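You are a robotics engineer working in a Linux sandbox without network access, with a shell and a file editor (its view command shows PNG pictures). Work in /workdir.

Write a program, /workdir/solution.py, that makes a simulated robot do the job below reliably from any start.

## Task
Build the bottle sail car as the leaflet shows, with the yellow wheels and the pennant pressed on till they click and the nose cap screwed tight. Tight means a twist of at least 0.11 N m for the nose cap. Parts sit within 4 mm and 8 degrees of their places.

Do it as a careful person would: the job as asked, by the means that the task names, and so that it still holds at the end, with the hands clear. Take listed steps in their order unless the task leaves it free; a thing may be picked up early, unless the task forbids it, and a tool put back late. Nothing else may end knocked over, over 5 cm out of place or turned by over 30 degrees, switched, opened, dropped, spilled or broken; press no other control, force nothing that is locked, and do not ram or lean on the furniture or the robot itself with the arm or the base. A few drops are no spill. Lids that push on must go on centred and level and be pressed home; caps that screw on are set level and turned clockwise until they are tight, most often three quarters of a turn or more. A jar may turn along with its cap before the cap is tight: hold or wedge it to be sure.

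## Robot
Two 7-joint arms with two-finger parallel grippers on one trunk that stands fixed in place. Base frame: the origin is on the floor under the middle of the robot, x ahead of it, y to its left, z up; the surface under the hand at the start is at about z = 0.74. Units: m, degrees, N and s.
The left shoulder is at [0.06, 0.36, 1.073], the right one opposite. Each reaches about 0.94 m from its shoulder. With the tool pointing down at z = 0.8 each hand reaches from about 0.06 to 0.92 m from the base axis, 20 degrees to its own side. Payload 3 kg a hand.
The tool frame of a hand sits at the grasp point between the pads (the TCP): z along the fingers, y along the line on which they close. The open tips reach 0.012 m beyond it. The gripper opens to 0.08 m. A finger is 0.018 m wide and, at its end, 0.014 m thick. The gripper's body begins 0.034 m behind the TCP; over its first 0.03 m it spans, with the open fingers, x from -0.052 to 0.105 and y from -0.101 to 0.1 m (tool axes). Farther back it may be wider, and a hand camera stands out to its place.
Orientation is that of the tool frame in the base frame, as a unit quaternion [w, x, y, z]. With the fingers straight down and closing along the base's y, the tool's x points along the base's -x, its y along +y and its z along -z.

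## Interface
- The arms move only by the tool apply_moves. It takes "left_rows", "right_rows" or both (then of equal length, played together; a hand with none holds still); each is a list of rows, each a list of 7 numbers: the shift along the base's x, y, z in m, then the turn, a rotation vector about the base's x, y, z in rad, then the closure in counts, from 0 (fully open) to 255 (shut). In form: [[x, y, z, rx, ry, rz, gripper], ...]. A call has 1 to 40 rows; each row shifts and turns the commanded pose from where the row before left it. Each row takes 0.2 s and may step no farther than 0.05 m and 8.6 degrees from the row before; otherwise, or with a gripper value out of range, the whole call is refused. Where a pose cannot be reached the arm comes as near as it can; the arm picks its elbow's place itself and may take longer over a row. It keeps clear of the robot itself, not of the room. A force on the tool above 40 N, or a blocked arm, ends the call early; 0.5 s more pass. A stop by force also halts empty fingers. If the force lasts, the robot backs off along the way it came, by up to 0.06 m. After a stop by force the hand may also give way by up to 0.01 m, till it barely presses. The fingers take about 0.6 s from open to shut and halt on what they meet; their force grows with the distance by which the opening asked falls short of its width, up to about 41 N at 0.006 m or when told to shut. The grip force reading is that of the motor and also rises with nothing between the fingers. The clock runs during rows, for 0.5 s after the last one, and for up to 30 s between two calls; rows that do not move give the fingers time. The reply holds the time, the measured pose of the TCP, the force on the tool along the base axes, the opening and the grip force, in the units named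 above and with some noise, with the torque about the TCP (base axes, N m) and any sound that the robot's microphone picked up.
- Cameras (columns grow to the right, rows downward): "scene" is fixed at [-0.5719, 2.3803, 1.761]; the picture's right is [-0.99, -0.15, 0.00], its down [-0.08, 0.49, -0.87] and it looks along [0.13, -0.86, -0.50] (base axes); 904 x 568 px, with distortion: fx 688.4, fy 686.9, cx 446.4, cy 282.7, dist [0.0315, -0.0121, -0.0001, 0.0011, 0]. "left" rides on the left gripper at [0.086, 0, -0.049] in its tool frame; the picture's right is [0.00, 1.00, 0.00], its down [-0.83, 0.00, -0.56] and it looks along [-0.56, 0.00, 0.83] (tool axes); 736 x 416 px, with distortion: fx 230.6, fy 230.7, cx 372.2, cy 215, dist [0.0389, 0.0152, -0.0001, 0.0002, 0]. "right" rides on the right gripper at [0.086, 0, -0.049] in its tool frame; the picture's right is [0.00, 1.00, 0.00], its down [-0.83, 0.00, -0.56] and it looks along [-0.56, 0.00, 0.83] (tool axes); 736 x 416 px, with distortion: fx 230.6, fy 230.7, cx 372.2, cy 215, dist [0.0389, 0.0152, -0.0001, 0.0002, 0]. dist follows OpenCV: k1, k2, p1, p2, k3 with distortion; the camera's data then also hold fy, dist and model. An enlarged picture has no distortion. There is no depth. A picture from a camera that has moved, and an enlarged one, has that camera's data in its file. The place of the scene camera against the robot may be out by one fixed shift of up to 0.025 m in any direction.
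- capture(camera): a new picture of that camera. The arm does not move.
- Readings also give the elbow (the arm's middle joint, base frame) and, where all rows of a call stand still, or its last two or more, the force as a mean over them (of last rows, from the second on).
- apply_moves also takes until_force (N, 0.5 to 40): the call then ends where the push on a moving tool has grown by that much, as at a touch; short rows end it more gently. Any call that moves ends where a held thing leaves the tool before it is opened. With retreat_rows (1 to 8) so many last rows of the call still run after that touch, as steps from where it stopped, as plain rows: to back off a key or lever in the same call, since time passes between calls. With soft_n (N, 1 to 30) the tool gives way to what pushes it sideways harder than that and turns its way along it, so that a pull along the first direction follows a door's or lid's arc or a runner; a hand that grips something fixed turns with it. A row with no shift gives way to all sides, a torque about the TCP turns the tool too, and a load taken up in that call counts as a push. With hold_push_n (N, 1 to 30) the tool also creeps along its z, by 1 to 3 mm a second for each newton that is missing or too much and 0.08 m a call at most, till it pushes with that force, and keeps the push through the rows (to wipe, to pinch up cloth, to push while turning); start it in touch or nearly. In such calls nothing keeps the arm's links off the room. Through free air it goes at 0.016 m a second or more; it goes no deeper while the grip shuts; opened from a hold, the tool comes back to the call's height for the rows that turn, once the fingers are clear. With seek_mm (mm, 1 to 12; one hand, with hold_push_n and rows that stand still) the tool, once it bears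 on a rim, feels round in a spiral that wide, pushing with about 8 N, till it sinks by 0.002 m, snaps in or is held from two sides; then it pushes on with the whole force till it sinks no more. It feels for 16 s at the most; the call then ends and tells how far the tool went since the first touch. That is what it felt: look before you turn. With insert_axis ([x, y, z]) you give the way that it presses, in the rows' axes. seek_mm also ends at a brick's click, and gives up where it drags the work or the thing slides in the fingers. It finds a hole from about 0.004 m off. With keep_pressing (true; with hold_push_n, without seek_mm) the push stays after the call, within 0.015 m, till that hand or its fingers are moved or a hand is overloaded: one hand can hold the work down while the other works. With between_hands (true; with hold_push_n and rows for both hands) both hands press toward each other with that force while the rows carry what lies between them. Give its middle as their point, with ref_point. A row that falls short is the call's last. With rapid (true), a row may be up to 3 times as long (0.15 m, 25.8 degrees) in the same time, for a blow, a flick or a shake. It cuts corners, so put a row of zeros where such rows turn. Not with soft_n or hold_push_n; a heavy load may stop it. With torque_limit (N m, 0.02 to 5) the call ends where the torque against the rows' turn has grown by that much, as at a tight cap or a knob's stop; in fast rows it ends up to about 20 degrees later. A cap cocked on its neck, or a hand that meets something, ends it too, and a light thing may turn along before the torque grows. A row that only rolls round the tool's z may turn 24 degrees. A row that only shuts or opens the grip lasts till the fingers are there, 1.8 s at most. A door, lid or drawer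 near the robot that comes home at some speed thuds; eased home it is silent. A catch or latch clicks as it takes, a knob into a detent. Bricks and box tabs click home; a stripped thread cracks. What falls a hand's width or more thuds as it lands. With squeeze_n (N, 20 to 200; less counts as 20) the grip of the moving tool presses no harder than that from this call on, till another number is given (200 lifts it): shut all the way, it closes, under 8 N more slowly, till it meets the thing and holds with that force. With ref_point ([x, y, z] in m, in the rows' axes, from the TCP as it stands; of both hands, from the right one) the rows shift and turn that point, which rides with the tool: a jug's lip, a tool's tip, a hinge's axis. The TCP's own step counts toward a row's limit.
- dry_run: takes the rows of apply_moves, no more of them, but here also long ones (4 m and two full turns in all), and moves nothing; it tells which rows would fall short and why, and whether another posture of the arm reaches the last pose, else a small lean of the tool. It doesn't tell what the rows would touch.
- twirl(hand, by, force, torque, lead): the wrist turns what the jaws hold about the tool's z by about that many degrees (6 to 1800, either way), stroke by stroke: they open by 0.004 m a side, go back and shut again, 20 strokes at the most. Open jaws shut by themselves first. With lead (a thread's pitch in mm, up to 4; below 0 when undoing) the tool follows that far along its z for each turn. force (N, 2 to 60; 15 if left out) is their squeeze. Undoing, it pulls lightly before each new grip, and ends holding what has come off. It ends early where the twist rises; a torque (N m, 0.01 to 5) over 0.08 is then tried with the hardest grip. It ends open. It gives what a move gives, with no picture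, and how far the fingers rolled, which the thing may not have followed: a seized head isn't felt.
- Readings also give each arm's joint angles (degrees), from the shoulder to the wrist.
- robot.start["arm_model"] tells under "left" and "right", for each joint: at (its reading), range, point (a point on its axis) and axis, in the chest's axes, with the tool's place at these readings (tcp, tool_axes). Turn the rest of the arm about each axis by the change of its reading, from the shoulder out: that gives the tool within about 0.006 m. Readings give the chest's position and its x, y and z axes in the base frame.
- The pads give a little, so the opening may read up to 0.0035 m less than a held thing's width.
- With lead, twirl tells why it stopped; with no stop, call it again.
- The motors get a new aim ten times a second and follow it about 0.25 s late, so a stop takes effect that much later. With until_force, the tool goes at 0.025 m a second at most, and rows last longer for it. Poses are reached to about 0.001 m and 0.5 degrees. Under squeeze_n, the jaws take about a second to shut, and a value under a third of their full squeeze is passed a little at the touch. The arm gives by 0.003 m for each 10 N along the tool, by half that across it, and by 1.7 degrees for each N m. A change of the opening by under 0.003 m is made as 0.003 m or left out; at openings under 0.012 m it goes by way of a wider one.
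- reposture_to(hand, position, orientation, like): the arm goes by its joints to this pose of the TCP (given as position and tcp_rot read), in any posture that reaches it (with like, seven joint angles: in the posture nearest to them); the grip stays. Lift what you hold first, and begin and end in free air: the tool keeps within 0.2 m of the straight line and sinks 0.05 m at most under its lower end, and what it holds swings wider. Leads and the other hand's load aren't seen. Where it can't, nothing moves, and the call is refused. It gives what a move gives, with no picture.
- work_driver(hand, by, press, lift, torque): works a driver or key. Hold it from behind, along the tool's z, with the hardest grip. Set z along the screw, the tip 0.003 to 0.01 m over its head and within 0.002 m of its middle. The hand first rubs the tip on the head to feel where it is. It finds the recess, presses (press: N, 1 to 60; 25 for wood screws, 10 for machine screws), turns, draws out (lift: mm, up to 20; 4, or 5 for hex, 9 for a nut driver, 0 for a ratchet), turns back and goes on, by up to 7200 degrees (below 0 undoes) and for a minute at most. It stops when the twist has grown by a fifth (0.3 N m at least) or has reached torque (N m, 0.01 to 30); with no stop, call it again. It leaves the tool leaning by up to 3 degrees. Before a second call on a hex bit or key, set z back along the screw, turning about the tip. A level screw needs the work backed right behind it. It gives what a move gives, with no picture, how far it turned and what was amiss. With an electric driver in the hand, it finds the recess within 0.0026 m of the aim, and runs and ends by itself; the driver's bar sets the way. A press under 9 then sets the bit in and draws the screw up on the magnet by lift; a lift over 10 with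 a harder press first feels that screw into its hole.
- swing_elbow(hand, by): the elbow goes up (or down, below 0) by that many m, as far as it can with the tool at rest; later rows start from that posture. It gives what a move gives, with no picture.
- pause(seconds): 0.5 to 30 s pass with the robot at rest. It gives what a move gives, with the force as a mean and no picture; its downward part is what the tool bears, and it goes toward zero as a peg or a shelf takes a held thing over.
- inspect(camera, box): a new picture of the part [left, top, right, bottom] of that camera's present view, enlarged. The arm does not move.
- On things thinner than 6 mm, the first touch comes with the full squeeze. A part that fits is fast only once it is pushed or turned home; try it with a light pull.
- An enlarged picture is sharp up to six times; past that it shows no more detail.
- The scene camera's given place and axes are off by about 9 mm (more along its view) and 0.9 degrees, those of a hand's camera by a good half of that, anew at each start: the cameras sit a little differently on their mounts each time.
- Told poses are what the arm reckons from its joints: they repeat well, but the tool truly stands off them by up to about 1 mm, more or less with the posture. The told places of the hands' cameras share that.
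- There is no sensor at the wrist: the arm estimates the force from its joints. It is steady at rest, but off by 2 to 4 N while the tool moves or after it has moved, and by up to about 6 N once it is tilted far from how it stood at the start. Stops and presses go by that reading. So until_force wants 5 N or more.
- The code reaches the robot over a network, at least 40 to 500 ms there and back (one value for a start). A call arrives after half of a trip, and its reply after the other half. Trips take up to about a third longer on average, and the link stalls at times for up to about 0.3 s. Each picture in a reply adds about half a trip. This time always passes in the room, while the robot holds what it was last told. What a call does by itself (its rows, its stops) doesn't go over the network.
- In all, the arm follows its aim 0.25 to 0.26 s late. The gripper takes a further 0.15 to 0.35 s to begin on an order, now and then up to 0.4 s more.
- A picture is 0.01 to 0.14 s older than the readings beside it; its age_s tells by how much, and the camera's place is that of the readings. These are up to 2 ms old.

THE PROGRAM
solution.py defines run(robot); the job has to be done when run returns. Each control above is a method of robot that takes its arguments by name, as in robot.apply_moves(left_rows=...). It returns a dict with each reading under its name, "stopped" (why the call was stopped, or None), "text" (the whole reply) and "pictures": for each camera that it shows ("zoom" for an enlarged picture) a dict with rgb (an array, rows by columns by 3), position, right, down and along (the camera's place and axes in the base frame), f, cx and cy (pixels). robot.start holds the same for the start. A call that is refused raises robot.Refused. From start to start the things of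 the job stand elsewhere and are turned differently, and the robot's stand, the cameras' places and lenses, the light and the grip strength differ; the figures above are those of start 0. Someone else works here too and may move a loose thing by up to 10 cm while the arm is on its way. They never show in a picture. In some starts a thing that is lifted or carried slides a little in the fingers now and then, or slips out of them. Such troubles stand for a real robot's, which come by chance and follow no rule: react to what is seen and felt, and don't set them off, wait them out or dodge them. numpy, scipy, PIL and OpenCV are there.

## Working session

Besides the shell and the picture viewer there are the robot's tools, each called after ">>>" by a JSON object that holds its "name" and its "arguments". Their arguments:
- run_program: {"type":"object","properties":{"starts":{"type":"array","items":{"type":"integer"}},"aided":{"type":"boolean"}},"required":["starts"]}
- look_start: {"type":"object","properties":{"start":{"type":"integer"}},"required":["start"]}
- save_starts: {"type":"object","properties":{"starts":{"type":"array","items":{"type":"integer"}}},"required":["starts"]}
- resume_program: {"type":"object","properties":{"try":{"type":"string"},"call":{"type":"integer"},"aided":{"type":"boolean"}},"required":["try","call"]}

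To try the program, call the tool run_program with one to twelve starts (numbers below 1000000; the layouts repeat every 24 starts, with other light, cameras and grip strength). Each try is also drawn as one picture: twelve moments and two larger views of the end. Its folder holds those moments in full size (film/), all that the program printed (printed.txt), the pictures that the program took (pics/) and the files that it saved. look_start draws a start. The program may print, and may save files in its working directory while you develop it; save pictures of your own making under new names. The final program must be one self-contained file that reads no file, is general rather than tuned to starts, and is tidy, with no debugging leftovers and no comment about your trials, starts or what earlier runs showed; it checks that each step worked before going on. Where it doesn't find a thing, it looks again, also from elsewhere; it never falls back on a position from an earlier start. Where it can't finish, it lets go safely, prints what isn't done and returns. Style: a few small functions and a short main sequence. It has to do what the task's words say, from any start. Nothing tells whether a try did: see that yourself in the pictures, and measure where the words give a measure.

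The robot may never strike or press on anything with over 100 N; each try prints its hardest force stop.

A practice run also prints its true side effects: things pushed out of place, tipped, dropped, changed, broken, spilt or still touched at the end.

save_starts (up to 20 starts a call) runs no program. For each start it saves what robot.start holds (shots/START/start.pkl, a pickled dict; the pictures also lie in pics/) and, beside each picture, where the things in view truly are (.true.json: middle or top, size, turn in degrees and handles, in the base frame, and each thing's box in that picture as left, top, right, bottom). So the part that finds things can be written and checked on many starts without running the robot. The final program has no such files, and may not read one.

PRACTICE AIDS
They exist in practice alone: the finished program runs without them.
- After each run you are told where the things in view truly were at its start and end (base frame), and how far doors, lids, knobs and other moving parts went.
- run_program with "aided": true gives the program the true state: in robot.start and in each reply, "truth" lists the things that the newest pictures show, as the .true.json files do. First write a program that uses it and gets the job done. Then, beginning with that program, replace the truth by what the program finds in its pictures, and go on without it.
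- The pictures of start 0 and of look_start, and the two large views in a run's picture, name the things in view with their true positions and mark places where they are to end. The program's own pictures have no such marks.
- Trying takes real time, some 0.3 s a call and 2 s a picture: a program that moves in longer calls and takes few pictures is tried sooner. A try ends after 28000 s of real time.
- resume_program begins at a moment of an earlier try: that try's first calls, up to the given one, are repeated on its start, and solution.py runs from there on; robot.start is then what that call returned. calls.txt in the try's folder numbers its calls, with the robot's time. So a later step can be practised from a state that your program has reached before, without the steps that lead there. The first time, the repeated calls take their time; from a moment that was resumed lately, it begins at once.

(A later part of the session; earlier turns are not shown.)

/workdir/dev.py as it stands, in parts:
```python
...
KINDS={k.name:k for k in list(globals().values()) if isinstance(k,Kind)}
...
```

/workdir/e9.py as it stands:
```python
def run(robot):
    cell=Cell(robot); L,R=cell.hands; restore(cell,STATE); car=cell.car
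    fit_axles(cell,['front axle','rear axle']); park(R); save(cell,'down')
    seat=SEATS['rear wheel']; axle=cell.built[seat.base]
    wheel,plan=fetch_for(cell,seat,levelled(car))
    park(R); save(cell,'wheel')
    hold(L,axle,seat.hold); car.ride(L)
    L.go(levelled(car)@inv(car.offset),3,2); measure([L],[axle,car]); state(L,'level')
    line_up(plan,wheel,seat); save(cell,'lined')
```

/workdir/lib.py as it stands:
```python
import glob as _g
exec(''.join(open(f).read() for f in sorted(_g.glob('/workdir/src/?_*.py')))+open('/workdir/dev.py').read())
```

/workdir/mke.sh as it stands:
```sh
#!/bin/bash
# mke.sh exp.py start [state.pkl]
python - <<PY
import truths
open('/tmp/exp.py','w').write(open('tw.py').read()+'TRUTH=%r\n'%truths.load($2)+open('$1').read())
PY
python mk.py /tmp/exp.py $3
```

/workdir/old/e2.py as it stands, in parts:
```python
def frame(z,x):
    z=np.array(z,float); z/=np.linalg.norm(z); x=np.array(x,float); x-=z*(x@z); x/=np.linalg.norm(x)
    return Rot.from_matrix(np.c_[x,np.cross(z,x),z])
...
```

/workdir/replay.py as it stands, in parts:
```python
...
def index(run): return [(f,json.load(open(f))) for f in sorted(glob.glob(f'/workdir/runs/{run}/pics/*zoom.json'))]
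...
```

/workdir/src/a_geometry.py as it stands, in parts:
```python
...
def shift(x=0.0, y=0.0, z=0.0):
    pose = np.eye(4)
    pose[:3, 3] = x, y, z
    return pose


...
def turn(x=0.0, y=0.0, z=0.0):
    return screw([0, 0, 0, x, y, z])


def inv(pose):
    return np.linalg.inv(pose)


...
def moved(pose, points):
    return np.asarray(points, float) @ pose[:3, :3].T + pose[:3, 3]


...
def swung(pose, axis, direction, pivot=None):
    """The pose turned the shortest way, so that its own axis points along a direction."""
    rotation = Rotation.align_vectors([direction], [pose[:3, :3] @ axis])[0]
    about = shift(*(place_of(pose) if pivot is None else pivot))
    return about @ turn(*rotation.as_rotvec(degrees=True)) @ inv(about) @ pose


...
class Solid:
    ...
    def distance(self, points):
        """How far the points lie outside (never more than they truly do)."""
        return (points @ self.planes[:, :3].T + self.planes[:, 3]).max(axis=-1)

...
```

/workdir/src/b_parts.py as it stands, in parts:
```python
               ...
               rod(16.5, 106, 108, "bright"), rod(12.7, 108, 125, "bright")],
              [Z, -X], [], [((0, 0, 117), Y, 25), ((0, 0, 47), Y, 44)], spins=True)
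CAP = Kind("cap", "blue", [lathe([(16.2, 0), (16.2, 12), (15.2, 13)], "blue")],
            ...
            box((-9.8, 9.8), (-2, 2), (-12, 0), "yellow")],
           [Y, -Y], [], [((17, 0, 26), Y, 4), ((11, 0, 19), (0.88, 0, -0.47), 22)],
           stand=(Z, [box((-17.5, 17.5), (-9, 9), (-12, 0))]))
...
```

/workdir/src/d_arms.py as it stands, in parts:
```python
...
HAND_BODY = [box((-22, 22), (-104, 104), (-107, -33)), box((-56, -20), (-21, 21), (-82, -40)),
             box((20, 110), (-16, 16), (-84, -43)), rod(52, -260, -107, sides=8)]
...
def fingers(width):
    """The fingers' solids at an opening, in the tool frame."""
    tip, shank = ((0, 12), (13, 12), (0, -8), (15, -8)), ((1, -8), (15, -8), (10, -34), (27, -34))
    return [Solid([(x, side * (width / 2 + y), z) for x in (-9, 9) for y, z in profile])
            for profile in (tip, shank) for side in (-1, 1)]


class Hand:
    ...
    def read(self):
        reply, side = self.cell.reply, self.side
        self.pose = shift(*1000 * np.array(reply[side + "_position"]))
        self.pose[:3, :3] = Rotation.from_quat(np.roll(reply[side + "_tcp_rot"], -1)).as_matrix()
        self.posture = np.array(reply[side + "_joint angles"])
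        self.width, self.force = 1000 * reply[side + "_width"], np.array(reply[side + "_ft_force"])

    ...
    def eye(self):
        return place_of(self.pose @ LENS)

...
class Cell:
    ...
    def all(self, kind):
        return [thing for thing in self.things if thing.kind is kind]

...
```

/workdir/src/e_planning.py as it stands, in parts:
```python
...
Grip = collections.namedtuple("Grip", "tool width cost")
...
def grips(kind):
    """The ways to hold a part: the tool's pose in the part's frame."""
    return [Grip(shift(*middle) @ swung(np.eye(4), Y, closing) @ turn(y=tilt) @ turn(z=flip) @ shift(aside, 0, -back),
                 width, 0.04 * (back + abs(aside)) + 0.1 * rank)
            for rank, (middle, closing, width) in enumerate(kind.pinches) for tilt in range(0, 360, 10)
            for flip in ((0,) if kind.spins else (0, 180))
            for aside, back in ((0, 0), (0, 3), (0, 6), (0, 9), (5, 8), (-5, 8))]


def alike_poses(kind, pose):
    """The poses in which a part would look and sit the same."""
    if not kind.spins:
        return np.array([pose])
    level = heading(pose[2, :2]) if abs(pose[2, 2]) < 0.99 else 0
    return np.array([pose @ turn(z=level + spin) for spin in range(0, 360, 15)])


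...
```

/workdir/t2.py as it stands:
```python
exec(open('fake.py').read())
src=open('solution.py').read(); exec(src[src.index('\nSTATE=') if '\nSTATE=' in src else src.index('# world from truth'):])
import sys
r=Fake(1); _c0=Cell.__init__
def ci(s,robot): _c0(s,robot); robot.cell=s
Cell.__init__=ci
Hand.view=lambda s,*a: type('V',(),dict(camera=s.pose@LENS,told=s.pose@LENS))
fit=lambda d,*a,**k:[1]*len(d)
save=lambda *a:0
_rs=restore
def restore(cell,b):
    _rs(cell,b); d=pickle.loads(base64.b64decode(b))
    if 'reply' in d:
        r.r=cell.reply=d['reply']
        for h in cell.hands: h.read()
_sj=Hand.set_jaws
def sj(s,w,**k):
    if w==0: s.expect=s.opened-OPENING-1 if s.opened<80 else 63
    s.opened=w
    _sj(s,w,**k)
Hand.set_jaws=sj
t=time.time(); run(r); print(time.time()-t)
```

```bash
cd /workdir; cut -c1-200 runs/013_start1/log.txt
```

```text
  97.4 plan_work_place  [   ] 180
  97.4   -> [pose[640.   0. 761.] h165  [bottle cap pennant]] (4.2s)
  97.4 fetch  bottle 
  97.4 grasp plan(left c=0.00 w=25 at [547. 100. 857.] z[ 0. -0. -1.] x[-0.9  0.5 -0. ] -> [635. 555. 857.] z[ 0. -0. -1.] x[-1.   0.3 -0. ]) bottle
 109.6   fit#1 (0.1s) bottle 0.71 d=[-0.8 -0.6  0.8 -0.2 -0.2 -0.1]
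 113.5      l 4 {'until_force': 8} [545.9  99.6 858.3] w42.9 F [-0.3 -0.6 -1.6] M [0.18, 0.09, 0.09]  
 115.5      l 1 {'squeeze_n': 200} [546.4  99.9 858.3] w30.0 F [-0.1  0.1 -0.5] M [0.1, 0.07, -0.02]  
 115.5 grasp TROUBLE the jaws missed the bottle
 115.5 fetch TROUBLE the jaws missed the bottle
```

```bash
cd /workdir && python - <<'EOF'
s=open('src/e_planning.py').read()
a=s.index('    return [Grip(shift(*middle)'); b=s.index('def alike_poses')
s=s[:a]+'''    ways = [Grip(shift(*middle) @ swung(np.eye(4), Y, closing) @ turn(y=tilt) @ turn(z=flip) @ shift(aside, 0, -back),
                 width, 0.04 * (back + abs(aside)) + 0.1 * rank)
            for rank, (middle, closing, width) in enumerate(kind.pinches) for tilt in range(0, 360, 10)
            for flip in ((0,) if kind.spins else (0, 180))
            for aside, back in ((0, 0), (0, 3), (0, 6), (0, 9), (5, 8), (-5, 8))]
    return [grip for grip in ways if all(solid.distance(moved(inv(grip.tool), kind.skin)).min() > 1.4
                                         for solid in fingers(grip.width + 4) + HAND_BODY)]


'''+s[b:]
s=s.replace('''"""The ways to hold a part: the tool's pose in the part's frame."""''','''"""The ways to hold a part with nothing but the pads touching it: the tool's pose in the part's frame."""''')
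open('src/e_planning.py','w').write(s)
s=open('src/b_parts.py').read()
s=s.replace("((0, 0, 117), Y, 25)","((0, 0, 120), Y, 26)").replace("(0.88, 0, -0.47), 22)","(0.88, 0, -0.47), 25)")
open('src/b_parts.py','w').write(s)
EOF
cat > /tmp/a.py <<'EOF'
exec(open('/workdir/lib.py').read())
for k in KINDS.values():
    if k.pinches:
        t=time.time(); g=grips(k); print(k.name,collections.Counter((x.width) for x in g),round(time.time()-t,1))
EOF
python /tmp/a.py; ./mke.sh e9.py 1 runs/012_start1/state_calib.pkl; python t2.py;  grep -v '^ *[0-9.]*      ' /tmp/log.txt | cut -c1-220 | grep -E "grasp|TROUB"
```

```text
chassis Counter({64: 336, 56: 271, 22: 129}) 3.3
axle Counter({42: 150}) 0.2
yellow wheel Counter({42: 216}) 0.3
bottle Counter({26: 70, 44: 67}) 1.1
cap Counter({32: 432}) 0.4
fin Counter({4: 342, 25: 272}) 0.7
mast Counter({7.6: 223}) 0.3
sail Counter({13: 355}) 1.1
pennant Counter({16: 1058}) 1.0
58.10739064216614
  97.4 grasp plan(left c=0.12 w=26 at [547. 100. 863.] z[ 0. -0. -1.] x[-0.9  0.5 -0. ] -> [635. 555. 863.] z[ 0. -0. -1.] x[-1.   0.3 -0. ]) bottle
 118.4 grasp plan(left c=0.34 w=32 at [555.  21. 757.] z[-0. -0. -1.] x[ 0.9  0.5 -0. ] -> [545. 270. 757.] z[-0. -0. -1.] x[ 1.   0.3 -0. ]) cap
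 144.8 grasp plan(right c=0.36 w=16 at [ 528. -110.  757.] z[ 0. -0. -1.] x[ 0.2 -1.   0. ] -> [ 620. -262.  766.] z[-0.  0. -1.] x[-0.9  0.3  0. ]) pennant
 166.4 grasp plan(right c=1.54 w=22 at [668. -44. 773.] z[ 0. -0. -1.] x[-0.4 -0.9 -0. ] -> [622. -25. 773.] z[-0. -0. -1.] x[-0.9 -0.5  0. ]) chassis
 185.6 grasp plan(right c=1.18 w=64 at [687. -18. 776.] z[-0.3  0.6 -0.8] x[-0.4  0.7  0.6] -> [643. -29. 806.] z[ 0.2  0.6 -0.8] x[0.2 0.7 0.6]) chassis
 199.6 grasp plan(left c=0.84 w=42 at [641. 287. 770.] z[ 0.5 -0.1 -0.9] x[ 0.9 -0.1  0.5] -> [713.  18. 776.] z[-0.1 -0.5 -0.9] x[-0.2 -0.8  0.5]) axle
 236.0 grasp plan(left c=0.99 w=42 at [652. 361. 770.] z[ 0.5 -0.1 -0.9] x[ 0.9 -0.1  0.5] -> [586.  52. 776.] z[-0.1 -0.5 -0.9] x[-0.2 -0.8  0.5]) axle
 294.0 grasp plan(left c=2.28 w=42 at [799. 266. 770.] z[ 0. -0. -1.] x[-1.   0.1 -0. ] -> [ 590. -105.  761.] z[-0. -0. -1.] x[-0.5  0.9 -0. ]) yellow wheel
 320.8 grasp plan(right c=1.66 w=42 at [ 591. -108.  769.] z[-0.4  0.7 -0.6] x[-0.3  0.6  0.8] -> [567. -18. 772.] z[ 0.2  0.7 -0.6] x[0.2 0.6 0.8]) yellow wheel
 335.8 grasp plan(left c=0.96 w=42 at [585.  51. 761.] z[-0.2 -0.6 -0.8] x[-0.2 -0.8  0.6] -> [585.  51. 761.] z[-0.2 -0.6 -0.8] x[-0.2 -0.8  0.6]) axle
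```

```bash
cd /workdir && ls && wc -l src/*.py *.py
```

```text
at.sh
dev.py
devlib.py
e4.py
e5.py
e6.py
e7.py
e8.py
e9.py
fake.py
lib.py
meas.py
mk.py
mke.sh
mont.py
old
pics
replay.py
runs
shots
solution.py
src
start0
t1.py
t2.py
t3.py
t4.py
truths.py
tw.py
   144 src/a_geometry.py
   153 src/b_parts.py
   187 src/c_vision.py
   176 src/d_arms.py
   317 src/e_planning.py
   154 src/f_handling.py
    92 src/g_assembly.py
    79 dev.py
    32 devlib.py
    24 e4.py
    28 e5.py
    31 e6.py
    11 e7.py
    11 e8.py
     9 e9.py
    22 fake.py
     2 lib.py
    10 meas.py
     8 mk.py
     9 mont.py
    22 replay.py
  1335 solution.py
    13 t1.py
    22 t2.py
     9 t3.py
    13 t4.py
    14 truths.py
    21 tw.py
  2948 total
```

```bash
cd /workdir && cat src/a_geometry.py src/b_parts.py
```

```text
"""Builds the bottle sail car of the leaflet with two arms.

Lengths are in mm and angles in degrees; a pose is a 4 x 4 matrix. Every part has a
model made of convex solids. The models are fitted to the hand cameras' pictures to
find the parts, and they are what the arms keep clear of.
"""
import collections
import functools
import itertools

import cv2
import numpy as np
from scipy.spatial import ConvexHull, cKDTree
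from scipy.spatial.transform import Rotation


class Trouble(Exception):
    """A step did not go as planned."""


# ---------------------------------------------------------------- poses

def shift(x=0.0, y=0.0, z=0.0):
    pose = np.eye(4)
    pose[:3, 3] = x, y, z
    return pose


def screw(motion):
    """The pose made of a shift (first three numbers) and a rotation vector (last three)."""
    pose = shift(*motion[:3])
    pose[:3, :3] = cv2.Rodrigues(np.radians(np.array(motion[3:], float)))[0]
    return pose


def turn(x=0.0, y=0.0, z=0.0):
    return screw([0, 0, 0, x, y, z])


def inv(pose):
    return np.linalg.inv(pose)


def place_of(pose):
    return pose[..., :3, 3]


def moved(pose, points):
    return np.asarray(points, float) @ pose[:3, :3].T + pose[:3, 3]


def unit(vector):
    return np.asarray(vector, float) / np.linalg.norm(vector)


def step_between(start, end):
    """The shift and the rotation vector, in base axes, that lead from one pose to another."""
    rotation = Rotation.from_matrix(end[:3, :3] @ start[:3, :3].T).as_rotvec(degrees=True)
    return np.r_[place_of(end) - place_of(start), rotation]


def gap_between(start, end):
    """How far apart two poses are: distance and angle."""
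    return np.linalg.norm(step_between(start, end).reshape(2, 3), axis=1)


def stepped(pose, step):
    return shift(*place_of(pose)) @ screw(step) @ shift(*-place_of(pose)) @ pose


def line(start, end, length=45.0, angle=8.0):
    """Evenly spaced poses after start, up to end."""
    count = max(1, int(np.ceil(max(gap_between(start, end) / (length, angle)))))
    return [stepped(start, step_between(start, end) * (i + 1) / count) for i in range(count)]


def swung(pose, axis, direction, pivot=None):
    """The pose turned the shortest way, so that its own axis points along a direction."""
    rotation = Rotation.align_vectors([direction], [pose[:3, :3] @ axis])[0]
    about = shift(*(place_of(pose) if pivot is None else pivot))
    return about @ turn(*rotation.as_rotvec(degrees=True)) @ inv(about) @ pose


def heading(vector):
    return np.degrees(np.arctan2(vector[1], vector[0]))


def angle_between(a, b):
    return np.degrees(np.arccos(np.clip(unit(a) @ unit(b), -1, 1)))


X, Y, Z = np.eye(3)
DOWN = turn(y=180)


# ---------------------------------------------------------------- shapes

class Solid:
    """A convex body of one colour."""

    def __init__(self, corners, colour=None, pose=np.eye(4)):
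        self.corners, self.colour = moved(pose, corners), colour
        self.hull = ConvexHull(self.corners)
        self.planes = np.unique(self.hull.equations.round(5), axis=0)

    def skin(self, spacing):
        """Points spread over the surface."""
        points = []
        for a, b, c in self.corners[self.hull.simplices]:
            n = int(max(np.linalg.norm([b - a, c - a, c - b], axis=1)) / spacing) + 1
            i, j = np.triu_indices(n + 1)
            points.append(a + np.outer(i / n, b - a) + np.outer((j - i) / n, c - a))
        points = np.vstack(points)
        return points[np.unique((points / spacing).round(), axis=0, return_index=True)[1]]

    def distance(self, points):
        """How far the points lie outside (never more than they truly do)."""
        return (points @ self.planes[:, :3].T + self.planes[:, 3]).max(axis=-1)

    def hides(self, eye, points):
        """Which of the points lie behind this solid, seen from the eye."""
        at_eye = self.planes[:, :3] @ eye + self.planes[:, 3] + 0.2
        slope = (points - eye) @ self.planes[:, :3].T + 1e-9
        crossing = -at_eye / slope
        enters = np.where(slope < 0, crossing, 0).max(axis=1)
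        return enters < np.where(slope > 0, crossing, 1).min(axis=1).clip(max=1)


def box(xs, ys, zs, colour=None, pose=np.eye(4)):
    return Solid(list(itertools.product(xs, ys, zs)), colour, pose)


def slab(outline, zs, colour=None, pose=np.eye(4)):
    return Solid([(x, y, z) for x, y in outline for z in zs], colour, pose)


def lathe(profile, colour=None, pose=np.eye(4), sides=32):
    """A body turned about z from a profile of (radius, z) pairs."""
    angles = np.linspace(0, 2 * np.pi, sides, endpoint=False)
    return Solid([(r * np.cos(a), r * np.sin(a), z) for r, z in profile for a in angles], colour, pose)


def rod(radius, z0, z1, colour=None, pose=np.eye(4), sides=32):
    return lathe([(radius, z0), (radius, z1)], colour, pose, sides)


# ---------------------------------------------------------------- parts

TABLE = 740.0
UPRIGHT = turn(x=90)


class Kind:
    """What is known of a part in advance, in its own frame.

    shape    its solids; colour is the one it is looked for by
    stops    the directions that may point up when it is set down
    falls    those that may point up besides when it has fallen
    pinches  where it can be gripped: middle, direction of closing, width
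    stand    the direction that points up in its holder on a parts board, and that holder
    spins    whether it is round about its z
    """

    def __init__(self, name, colour, shape, stops, falls=(), pinches=(), stand=None, spins=False):
        self.name, self.colour, self.shape = name, colour, shape
        self.stops, self.rests = stops, [*stops, *falls]
        self.pinches, self.stand, self.spins = pinches, stand, spins
        self.corners = np.vstack([solid.corners for solid in shape])
        self.middle = (self.corners.min(axis=0) + self.corners.max(axis=0)) / 2
        self.radius = np.linalg.norm(self.corners - self.middle, axis=1).max()
        self.skin = np.vstack([solid.skin(max(2.5, self.radius / 22)) for solid in shape])

    def resting(self, up, yaw, place):
        """The pose in which it rests with its middle above a place."""
        pose = turn(z=yaw) @ swung(np.eye(4), up, Z)
        return shift(*(place - np.r_[moved(pose, self.middle)[:2], moved(pose, self.corners)[:, 2].min()])) @ pose


def chassis_shape():
    deck = [(x, side * y) for x, y in ((-100, 15.8), (-84, 27.8), (99.8, 27.8)) for side in (-1, 1)]
    shape = [slab(deck, (5.2, 10), "teal"),
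             box((38, 60), (-11, 11), (10, 36.1), "wood"), rod(4, 36.1, 36.2, "dark", shift(49)),
             box((68, 99), (-8, 8), (10, 22.1), "wood"), box((73.3, 93.7), (-2.2, 2.2), (22.1, 22.2), "dark")]
    for x, side in itertools.product((-34, 14), (-1, 1)):
        shape.append(box((x - 7.8, x + 7.8), (22.7 * side, 27.7 * side), (10, 35.8), "wood"))
    return shape + [rod(6.2, -30, 30, "bright", shift(x) @ UPRIGHT, 16) for x in (-66, 66)]


def sail_shape():
    stripes = [slab([(6.4, z), (69 - 0.72 * z, z), (55.3 - 0.72 * z, z + 19), (6.4, z + 19)], (-1, 1), colour, UPRIGHT)
               for z, colour in ((4, "pink"), (23, "white"), (42, "pink"), (61, "white"))]
    return stripes + [rod(6.6, 0, 92, "white"), rod(4.3, 92, 92.1, "dark")]


def tyre(colour):
    return lathe([(21, 0), (21, 11), (20, 12)], colour)


POCKET = [box((15, 21), (-19, 19), (-6, 18))]
CHASSIS = Kind("chassis", "teal", chassis_shape(), [Z], [Y, -Y, -Z],
               [((49, 0, 27), X, 22), ((49, 0, 27), Y, 22), ((-34, 0, 27), Y, 56), ((14, 0, 27), Y, 56),
                ((-10, 25, 28), X, 64), ((-10, -25, 28), X, 64)])
AXLE = Kind("axle", "red", [tyre("red"), lathe([(3, 0), (3, -71), (1.8, -72)], "wood", sides=16)],
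            [(-1, 0, 0.26), -Z], [], [((0, 0, 6), Y, 42)],
            stand=(-X, POCKET + [box((-2, 21), (-13, 13), (-59, -51))]), spins=True)
WHEEL = Kind("yellow wheel", "yellow", [tyre("yellow"), rod(19, -0.1, 0, "wood")],
             [Z, -Z, -X], [], [((0, 0, 6), Y, 42)], stand=(-X, POCKET), spins=True)
BOTTLE = Kind("bottle", "orange",
              [rod(22, 8, 87.5, "orange"), lathe([(18, 0), (21.5, 4), (21.5, 8)]),
               lathe([(22.1, 87.5), (21, 93), (12.5, 106)], "white"),
               rod(16.5, 106, 108, "bright"), rod(12.7, 108, 125, "bright")],
              [Z, -X], [], [((0, 0, 120), Y, 26), ((0, 0, 47), Y, 44)], spins=True)
CAP = Kind("cap", "blue", [lathe([(16.2, 0), (16.2, 12), (15.2, 13)], "blue")],
           [Z, -X], [-Z], [((0, 0, 7), Y, 32), ((0, 0, 11), Y, 32)], spins=True)
FIN = Kind("fin", "yellow",
           [slab([(-13.3, 0), (16, 0), (30.3, 38), (14.7, 38)], (-2, 2), "yellow", UPRIGHT),
            box((-9.8, 9.8), (-2, 2), (-12, 0), "yellow")],
           [Y, -Y], [], [((17, 0, 26), Y, 4), ((11, 0, 19), (0.88, 0, -0.47), 25)],
           stand=(Z, [box((-17.5, 17.5), (-9, 9), (-12, 0))]))
MAST = Kind("mast", "red", [lathe([(3.8, 0), (3.8, 174), (3, 175)], "wood", sides=16), rod(7.3, 59, 66.5, "red")],
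            [(-1, 0, 0.03)], [(-1, 0, -0.06)], [((0, 0, 160), Y, 7.6), ((0, 0, 90), Y, 7.6)],
            stand=(Z, [rod(17, 0, 26, sides=8)]), spins=True)
SAIL = Kind("sail", "pink", sail_shape(), [(-0.09, 1, 0), (-0.09, -1, 0)], [],
            [((0, 0, 80), Y, 13), ((0, 0, 90), X, 13)], stand=(Z, [rod(4, 0, 26, sides=8)]))
PENNANT = Kind("pennant", "purple",
               [lathe([(8, 0), (8, 15), (5, 18)], "purple"), rod(2, 18, 40, "wood", sides=16),
                slab([(2.3, 23.2), (34, 31.3), (2.3, 39.2)], (-1, 1), "purple", UPRIGHT)],
               [(-0.2, 1, 0), (-0.2, -1, 0), Z], [X],
               [((0, 0, 8), closing, 16) for closing in ((1, 0.2, 0), (1, -0.2, 0), Y)])
BOARD = Kind("parts board", "wood", [box((-125, 125), (-120, 120), (0, 9), "wood")], [Z])
BOARD.skin = BOARD.skin[(np.abs(BOARD.skin[:, :2]) > (124, 119)).any(axis=1)]  # its top counts as floor
LEAFLET = Kind("leaflet", "paper",
               [slab([(0, 2), (2, 0), (136, 264), (133, 265)], (-210, 210), "paper", UPRIGHT)], [Z])



def pointing(place, towards, tilt, camera_over=True):
    """A tool pose that leans out of the vertical towards a heading."""
    return shift(*place) @ turn(z=towards) @ turn(y=-tilt) @ DOWN @ turn(z=180 * camera_over)


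# A seat is where a part belongs: its pose on a base part, and how far it slides to get there. The tool that
# brings it and the one that holds the base are given in the chassis' frame: x aft, y to the yellow side, z up.
Seat = collections.namedtuple("Seat", "kind base pose stroke side tool hold", defaults=(None, None, None))
BY_POSTS = pointing((-10, 30, 33), -90, 40)
SEATS = {
    **{f"{end} axle": Seat(AXLE, "chassis", shift(x, -30.5) @ turn(x=90), 72,
                           "left", pointing((x, -42, 5), 90, 35), BY_POSTS)
       for end, x in (("front", -66), ("rear", 66))},
    **{f"{end} wheel": Seat(WHEEL, f"{end} axle", shift(z=-62) @ turn(x=180), 10,
                            "right", pointing((x, 44, 4), -90, 55), pointing((x, -44, 4), 90, 55))
       for end, x in (("rear", 66), ("front", -66))},
    "bottle": Seat(BOTTLE, "chassis", shift(37, 0, 32) @ turn(y=-90), 26),
    "cap": Seat(CAP, "bottle", shift(z=114), 11,
                "left", pointing((-92, 0, 36), 0, 55), pointing((-9, 0, 35), 180, 25, False)),
    "fin": Seat(FIN, "chassis", shift(83.5, 0, 22), 12),
    "mast": Seat(MAST, "chassis", shift(49, 0, 10), 26),
    "sail": Seat(SAIL, "mast", shift(z=66.5), 108.5),
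    "pennant": Seat(PENNANT, "mast", shift(z=162), 13)}


class Thing:
    """A part in the room. It may ride on a carrier: a hand or another part."""

    def __init__(self, kind, pose):
        self.kind, self.carrier, self.offset = kind, None, pose

    @property
    def pose(self):
        return self.offset if self.carrier is None else self.carrier.pose @ self.offset

    @pose.setter
    def pose(self, pose):
        self.offset = pose if self.carrier is None else inv(self.carrier.pose) @ pose

    @property
    def middle(self):
        return moved(self.pose, self.kind.middle)

    @property
    def corners(self):
        return moved(self.pose, self.kind.corners)

    def ride(self, carrier):
        pose = self.pose
        self.carrier = carrier
        self.pose = pose

    def rides(self, carrier):
        return self.carrier is carrier or isinstance(self.carrier, Thing) and self.carrier.rides(carrier)

    @property
    def skin(self):
        return moved(self.pose, self.kind.skin)

    def bodies(self):
        return [(solid, self.pose) for solid in self.kind.shape]
```

```bash
cd /workdir && cat src/c_vision.py src/d_arms.py
```

```text
# ---------------------------------------------------------------- seeing

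# colour: hue, the hue's half range, least and greatest saturation
COLOURS = {"teal": (184, 20, 0.3, 2), "wood": (34, 14, 0.2, 0.62), "red": (0, 13, 0.4, 2),
           "yellow": (48, 9, 0.56, 2), "pink": (338, 14, 0.35, 2), "purple": (272, 22, 0.25, 2),
           "orange": (22, 9, 0.6, 2), "blue": (216, 15, 0.32, 2), "white": (0, 999, -1, 0.17)}
TABLE_TINT = np.array([0.95, 1.0, 1.08])


def likeness(rgb, colour):
    """How well pixels match a colour, from 0 to 1. "dark" and "bright" are judged along each row."""
    hue, saturation, value = cv2.split(cv2.cvtColor(rgb, cv2.COLOR_RGB2HSV))
    if colour in ("dark", "bright"):
        low, high = value.min(axis=1, keepdims=True), value.max(axis=1, keepdims=True)
        return (high - value if colour == "dark" else value - low) / (high - low + 0.03)
    if colour not in COLOURS:
        return np.full_like(value, 0.5)
    middle, half, least, greatest = COLOURS[colour]
    margins = [(half - np.abs((hue - middle + 180) % 360 - 180)) / 6, (saturation - least) / 0.1,
               (greatest - saturation) / 0.1, (value - 0.07) / 0.04]
    return np.prod(np.clip(np.add(margins, 0.5), 0, 1), axis=0)


class View:
    """A picture without distortion, its camera, and the solids that may block the view."""

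    def __init__(self, picture, mount=np.eye(4), gains=np.ones(3), blockers=()):
        self.rgb = (picture["rgb"] * gains / 255).astype(np.float32)
        self.told = shift(*1000 * np.array(picture["position"]))
        self.told[:3, :3] = Rotation.from_matrix(
            np.c_[picture["right"], picture["down"], picture["along"]]).as_matrix()
        self.camera = self.told @ mount
        self.f, self.centre = picture["f"], np.array([picture["cx"], picture["cy"]])
        self.blockers = list(blockers)
        self.masks = {}

    def pixels(self, points):
        local = moved(inv(self.camera), points)
        return self.f * local[..., :2] / local[..., 2:].clip(min=5) + self.centre

    def scale(self, points):
        """Pixels to the mm at these points."""
        return self.f / moved(inv(self.camera), points)[..., 2].clip(min=5)

    def ray(self, pixel):
        return self.camera[:3, :3] @ np.r_[(np.array(pixel) - self.centre) / self.f, 1]

    def at_height(self, pixel, z):
        eye, ray = place_of(self.camera), self.ray(pixel)
        return eye + ray * (z - eye[2]) / min(ray[2], -1e-3)

    def within(self, pixels, border=0):
        return ((pixels > border) & (pixels < np.array(self.rgb.shape[1::-1]) - 1 - border)).all(axis=-1)

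    def mask(self, colour):
        if colour not in self.masks:
            self.masks[colour] = likeness(self.rgb, colour)
        return self.masks[colour]

    def hidden(self, points, bodies):
        """Which of the points lie behind one of the bodies, given as (solid, pose)."""
        hidden = np.zeros(len(points), bool)
        pixels = self.pixels(points)
        for solid, pose in bodies:
            spread = self.pixels(moved(pose, solid.corners))
            near = ((pixels > spread.min(axis=0)) & (pixels < spread.max(axis=0))).all(axis=1) & ~hidden
            if near.any():
                back = inv(pose)
                hidden[near] = solid.hides(moved(back, place_of(self.camera)), moved(back, points[near]))
        return hidden


def outline(view, solid, pose):
    """Points on a solid's outline in a view (in its own frame), and the outward normals there."""
    pixels = view.pixels(moved(pose, solid.corners))
    ring = cv2.convexHull(pixels.astype(np.float32), returnPoints=False)[:, 0]
    ring = np.r_[ring, ring[0]]
    sides = np.diff(pixels[ring], axis=0)
    lengths = np.linalg.norm(sides, axis=1) + 1e-9
    ends = np.cumsum(lengths)
    along = np.linspace(0, ends[-1], int(np.clip(ends[-1] / 5, 12, 200)), endpoint=False) + 0.01
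    side = np.searchsorted(ends, along).clip(max=len(ends) - 1)
    rest = ((ends[side] - along) / lengths[side])[:, None]
    points = solid.corners[ring[side]] * rest + solid.corners[ring[side + 1]] * (1 - rest)
    return points, sides[side][:, ::-1] * (1, -1) / lengths[side, None]


def find_edges(view, pixels, normals, colour, reach):
    """The likeliest edge of that colour along each normal, within reach pixels: offset and strength."""
    stride = max(1.0, reach / 24)
    offsets = np.arange(-int(reach / stride) - 4, int(reach / stride) + 5) * stride
    grid = pixels[:, None] + offsets[:, None] * normals[:, None]
    tangents = normals[:, None, ::-1] * (1, -1)
    rows = sum(cv2.remap(view.rgb, (grid + k * tangents).astype(np.float32), None, cv2.INTER_LINEAR,
                         borderMode=cv2.BORDER_REPLICATE) for k in (-1.5, 0, 1.5)) / 3
    like, tone = likeness(rows, colour), np.sqrt(rows)
    slope = np.linalg.norm(tone[:, 5:-3] - tone[:, 3:-5], axis=2)
    inside = np.maximum(like[:, :-8], like[:, 2:-6])
    outside = np.minimum(like[:, 8:], like[:, 6:-2])
    strength = slope / (slope + 0.06) * (0.12 + inside) * (1.2 - outside) / 1.34
    if colour == "orange":  # the stars on the label have edges too
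        strength *= 1 - 0.8 * np.maximum.accumulate(like[:, :7:-1], axis=1)[:, ::-1]
    peaks = (slope[:, 1:-1] >= slope[:, :-2]) & (slope[:, 1:-1] >= slope[:, 2:])
    offsets = offsets[5:-5]
    best = (strength[:, 1:-1] * peaks * np.exp(-0.7 * (offsets / reach) ** 2)).argmax(axis=1)
    index = np.arange(len(best))
    before, peak, after = (slope[index, best + k] for k in range(3))
    fraction = np.clip(0.5 * (after - before) / (2 * peak - before - after + 1e-6), -0.5, 0.5)
    return offsets[best] + fraction * stride, strength[index, best + 1] * peaks[index, best]


class Match:
    """The visible outline of a thing in a view, paired with the edges found within reach (mm) of it."""

    def __init__(self, view, thing, reach, bodies):
        solids, pose = [solid for solid in thing.kind.shape if solid.colour], thing.pose
        points, normals = zip(*(outline(view, solid, pose) for solid in solids))
        colours = np.repeat([solid.colour for solid in solids], [len(p) for p in points])
        points, normals = np.vstack(points), np.vstack(normals)
        world = moved(pose, points)
        seen = view.within(view.pixels(world), 6)
        if seen.any():
            seen[seen] = ~view.hidden(world[seen], view.blockers + bodies)
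        self.view, self.thing = view, thing
        self.points, self.normals, self.colours = points[seen], normals[seen], colours[seen]
        self.scale = float(np.median(view.scale(world)))
        pixels = view.pixels(world[seen])
        self.offsets, self.strengths = np.zeros((2, len(pixels)))
        for colour in set(self.colours):
            some = self.colours == colour
            self.offsets[some], self.strengths[some] = find_edges(
                view, pixels[some], self.normals[some], colour, max(3.0, reach * self.scale))
        self.found = pixels + self.offsets[:, None] * self.normals
        self.slack = max(0.5, 0.2 * self.scale, 0.3 * reach * self.scale)
        self.weights = 120 * self.strengths / max(len(pixels), 60)

    def misses(self):
        """How far the outline now lies from the edges, in units of the slack."""
        away = self.view.pixels(moved(self.thing.pose, self.points)) - self.found
        return (away * self.normals).sum(axis=1) / self.slack

    def hits(self):
        """For each point of the outline, in the thing's main colour if that shows: does it lie on an edge?"""
        on_edge = (np.abs(self.offsets) < max(1.2, 0.6 * self.scale)) & (self.strengths > 0.2)
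        main = self.colours == self.thing.kind.colour
        return on_edge[main] if main.sum() >= 12 else on_edge


def robust_step(misses, slopes, weights, guess):
    """The change of a guess that cuts the misses most; far ones count for little and the guess is kept small."""
    step = np.zeros_like(guess)
    for softness in np.geomspace(9, 1, 15):
        trust = slopes.T * weights / (1 + (misses + slopes @ step) ** 2 / softness)
        step = -np.linalg.solve(trust @ slopes + np.eye(len(guess)), trust @ misses + guess)
    return step


def fit(doubts, views, scene, reach, loose=(), play=np.zeros(6)):
    """Moves things to where they fit the views best, and tells for each how much of its outline agrees.

    doubts gives for each thing a frame, and by how much it may be off along and about that frame's axes.
    The cameras of the loose views may all be off by one same motion, of about the size of play.
    """
    starts = [(thing.offset, thing.offset @ inv(thing.pose) @ about, spread) for thing, (about, spread) in doubts.items()]
    cameras = [view.camera for view in loose]

    def misses(guess, matches):
        motions = guess.reshape(-1, 6)
        for thing, (offset, about, spread), motion in zip(doubts, starts, motions):
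            thing.offset = about @ screw(motion * spread) @ inv(about) @ offset
        for view, camera in zip(loose, cameras):
            view.camera = camera @ screw(motions[-1] * play)
        return np.concatenate([match.misses() for match in matches])

    guess = np.zeros(6 * (len(doubts) + bool(loose)))
    for share in (1, 1, 0.6, 0.35, 0.2, 0.1, 0):
        bodies = [body for thing in {*scene, *doubts} for body in thing.bodies()]
        matches = [Match(view, thing, max(1.0, reach * share), bodies) for view in views for thing in doubts]
        if share:
            now = misses(guess, matches)
            slopes = np.array([misses(guess + nudge, matches) - now for nudge in 0.01 * np.eye(len(guess))]).T / 0.01
            guess = guess + robust_step(now, slopes, np.concatenate([match.weights for match in matches]), guess)
            misses(guess, matches)
    hits = [np.concatenate([match.hits() for match in matches if match.thing is thing]) for thing in doubts]
    return [each.sum() / max(len(each), 15) for each in hits]


# ---------------------------------------------------------------- arms

class Kinematics:
    """An arm's joints, for many postures at once."""
    EASY = np.array([15.0, 15, 5, 110, 0, 55, -45])

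    def __init__(self, model, chest):
        self.zero = np.array(model["at"])
        self.low, self.high = np.array(model["range"]).T
        self.low[3] = 30
        self.points = moved(chest, 1000 * np.array(model["point"]))
        self.axes = np.array([unit(chest[:3, :3] @ axis) for axis in model["axis"]])
        tool = shift(*1000 * np.array(model["tcp"]))
        tool[:3, :3] = Rotation.from_matrix(np.array(model["tool_axes"]).T).as_matrix()
        self.tool = chest @ tool

    def forward(self, postures):
        """The tool poses, and every joint's point and axis."""
        chain = np.tile(np.eye(4), (len(postures), 1, 1))
        points, axes = [], []
        for angle, point, axis in zip(np.radians(postures - self.zero).T, self.points, self.axes):
            points.append(chain[:, :3, :3] @ point + place_of(chain))
            axes.append(chain[:, :3, :3] @ axis)
            cross = np.zeros((4, 4))
            cross[:3, :3] = np.cross(np.eye(3), axis)
            cross[:3, 3] = np.cross(point, axis)
            chain = chain @ (np.eye(4) + np.sin(angle)[:, None, None] * cross
                             + (1 - np.cos(angle))[:, None, None] * (cross @ cross))
        return chain @ self.tool, np.stack(points, axis=1), np.stack(axes, axis=1)

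    def solve(self, goals, near=None):
        """Postures for tool poses, and the strain of each: infinite where it can't be reached.

        With near, the postures are those that the arm comes to from there.
        """
        goals = np.reshape(goals, (-1, 4, 4))
        postures = np.tile(self.EASY if near is None else near, (len(goals), 1))
        if near is None:
            own = self.forward(postures[:1])[0][0, :3, :3].T @ goals[:, :3, :3]
            sense = np.sign(self.axes[6] @ self.tool[:3, 2])
            postures[:, 6] += sense * np.degrees(np.arctan2(own[:, 1, 0] - own[:, 0, 1], own[:, 0, 0] + own[:, 1, 1]))
        for iteration in range(22):
            tools, points, axes = self.forward(postures)
            twist = Rotation.from_matrix(goals[:, :3, :3] @ tools[:, :3, :3].transpose(0, 2, 1)).as_rotvec()
            error = np.hstack([(place_of(goals) - place_of(tools)) / 300, twist])[..., None]
            rates = np.concatenate([np.cross(axes, place_of(tools)[:, None] - points) / 300, axes], axis=2)
            back = rates @ np.linalg.inv(rates.transpose(0, 2, 1) @ rates + 0.004 * np.eye(6))
            ease = np.radians((self.EASY - postures) * (0, 0, 0.3, 0, 0.15, 0, 0) * (iteration < 14))[..., None]
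            change = np.degrees(ease + back @ (error - rates.transpose(0, 2, 1) @ ease))[..., 0]
            postures += change / np.maximum(1, np.abs(change).max(axis=1, keepdims=True) / 25)
            postures[:, :6] = postures[:, :6].clip(self.low[:6], self.high[:6])
        if near is None:
            postures[:, 6] = (postures[:, 6] - self.EASY[6] + 180) % 360 + self.EASY[6] - 180
        room = np.minimum(postures - self.low, self.high - postures)
        strain = (np.clip(1 - room / 40, 0, 1) ** 2).sum(axis=1) + 0.3 * (postures[:, 4] / 90) ** 2
        reached = (np.linalg.norm(error[..., 0], axis=1) < 0.005) & (room.min(axis=1) > 7)
        return postures, np.where(reached, strain, np.inf)


LENS = shift(86, 0, -49) @ turn(y=-34.2) @ turn(z=90)
HAND_BODY = [box((-22, 22), (-104, 104), (-107, -33)), box((-56, -20), (-21, 21), (-82, -40)),
             box((20, 110), (-16, 16), (-84, -43)), rod(52, -260, -107, sides=8)]


@functools.lru_cache(None)
def fingers(width):
    """The fingers' solids at an opening, in the tool frame."""
    tip, shank = ((0, 12), (13, 12), (0, -8), (15, -8)), ((1, -8), (15, -8), (10, -34), (27, -34))
    return [Solid([(x, side * (width / 2 + y), z) for x in (-9, 9) for y, z in profile])
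            for profile in (tip, shank) for side in (-1, 1)]


class Hand:
    """One arm with its gripper and its camera."""

    def __init__(self, cell, side):
        self.cell, self.side = cell, side
        chest = shift(*1000 * np.array(cell.reply["chest position"]))
        self.arm = Kinematics(cell.robot.start["arm_model"][side], chest)
        self.closure, self.mount, self.gains = 0, np.eye(4), np.ones(3)
        self.read()

    def read(self):
        reply, side = self.cell.reply, self.side
        self.pose = shift(*1000 * np.array(reply[side + "_position"]))
        self.pose[:3, :3] = Rotation.from_quat(np.roll(reply[side + "_tcp_rot"], -1)).as_matrix()
        self.posture = np.array(reply[side + "_joint angles"])
        self.width, self.force = 1000 * reply[side + "_width"], np.array(reply[side + "_ft_force"])

    @property
    def other(self):
        return next(hand for hand in self.cell.hands if hand is not self)

    @property
    def load(self):
        return [thing for thing in self.cell.things if thing.rides(self)]

    @property
    def eye(self):
        return place_of(self.pose @ LENS)

    def follow(self, poses, **options):
        """Moves through poses, one to a row. Returns why it was stopped, if it was."""
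        poses = [self.pose] + list(poses)
        rows = [[*map(float, step_between(a, b) * np.repeat([1e-3, np.pi / 180], 3)), self.closure]
                for a, b in zip(poses, poses[1:])]
        for first in range(0, len(rows), 40):
            self.cell.call("apply_moves", **{self.side + "_rows": rows[first:first + 40]}, **options)
            if self.cell.reply["stopped"]:
                return self.cell.reply["stopped"]
        return None

    def go(self, goal, length=20.0, angle=5.0, **options):
        return self.follow(line(self.pose, goal, length, angle), **options)

    def set_jaws(self, width, **options):
        self.closure = int(np.clip(round(255 * (1 - width / 80)), 0, 255))
        self.follow([self.pose], **options)

    def view(self, points=None, margin=12):
        """A picture of all that the camera sees, or an enlarged one of some points with a margin round them."""
        size = np.array([736, 416])
        window = np.r_[0, 0, size]
        if points is not None:
            local = moved(inv(self.pose @ LENS @ self.mount), np.atleast_2d(points))
            local = np.vstack([local + margin * step for step in (X, -X, Y, -Y)])
            flat = local[:, :2] / local[:, 2:].clip(min=10)
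            pixels = (230 * flat * (1 + 0.04 * (flat ** 2).sum(axis=1, keepdims=True)) + size / 2).clip(0, size)
            half = size / 2 * max(1 / 6, *np.ptp(pixels, axis=0) / size)
            middle = ((pixels.min(axis=0) + pixels.max(axis=0)) / 2).clip(half, size - half)
            window = np.r_[middle - half, middle + half]
        picture = self.cell.robot.inspect(camera=self.side, box=[int(round(n)) for n in window])["pictures"]["zoom"]
        blockers = [(solid, hand.pose) for hand in self.cell.hands for solid in fingers(round(hand.width))]
        return View(picture, self.mount, self.gains, blockers + [(solid, self.other.pose) for solid in HAND_BODY])


class Cell:
    """The robot and the things that it knows of."""

    def __init__(self, robot):
        self.robot, self.reply = robot, robot.start
        self.things, self.built, self.sounds = [], {}, []
        self.table, self.table_half = np.eye(4), 2000.0
        self.hands = self.left, self.right = Hand(self, "left"), Hand(self, "right")

    def call(self, control, **arguments):
        try:
            self.reply = getattr(self.robot, control)(**arguments)
        except self.robot.Refused as refusal:
            raise Trouble(f"the robot refused a move: {refusal}") from refusal
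        for hand in self.hands:
            hand.read()

    @property
    def car(self):
        return self.built["chassis"]

    def seat_pose(self, seat):
        return self.built[seat.base].pose @ seat.pose

    def all(self, kind):
        return [thing for thing in self.things if thing.kind is kind]

    def floor(self, points):
        """The height of the table or the parts board under points."""
        heights = np.full(np.shape(points)[:-1], TABLE)
        for board in self.all(BOARD):
            heights[(np.abs(moved(inv(board.pose), points)[..., :2]) < (127, 122)).all(axis=-1)] = TABLE + 9
        return heights

    def inset(self, points):
        """How far points lie within the table's near edge, and within its ends."""
        local = moved(inv(self.table), points)
        return local[..., 0], self.table_half - np.abs(local[..., 1])
```

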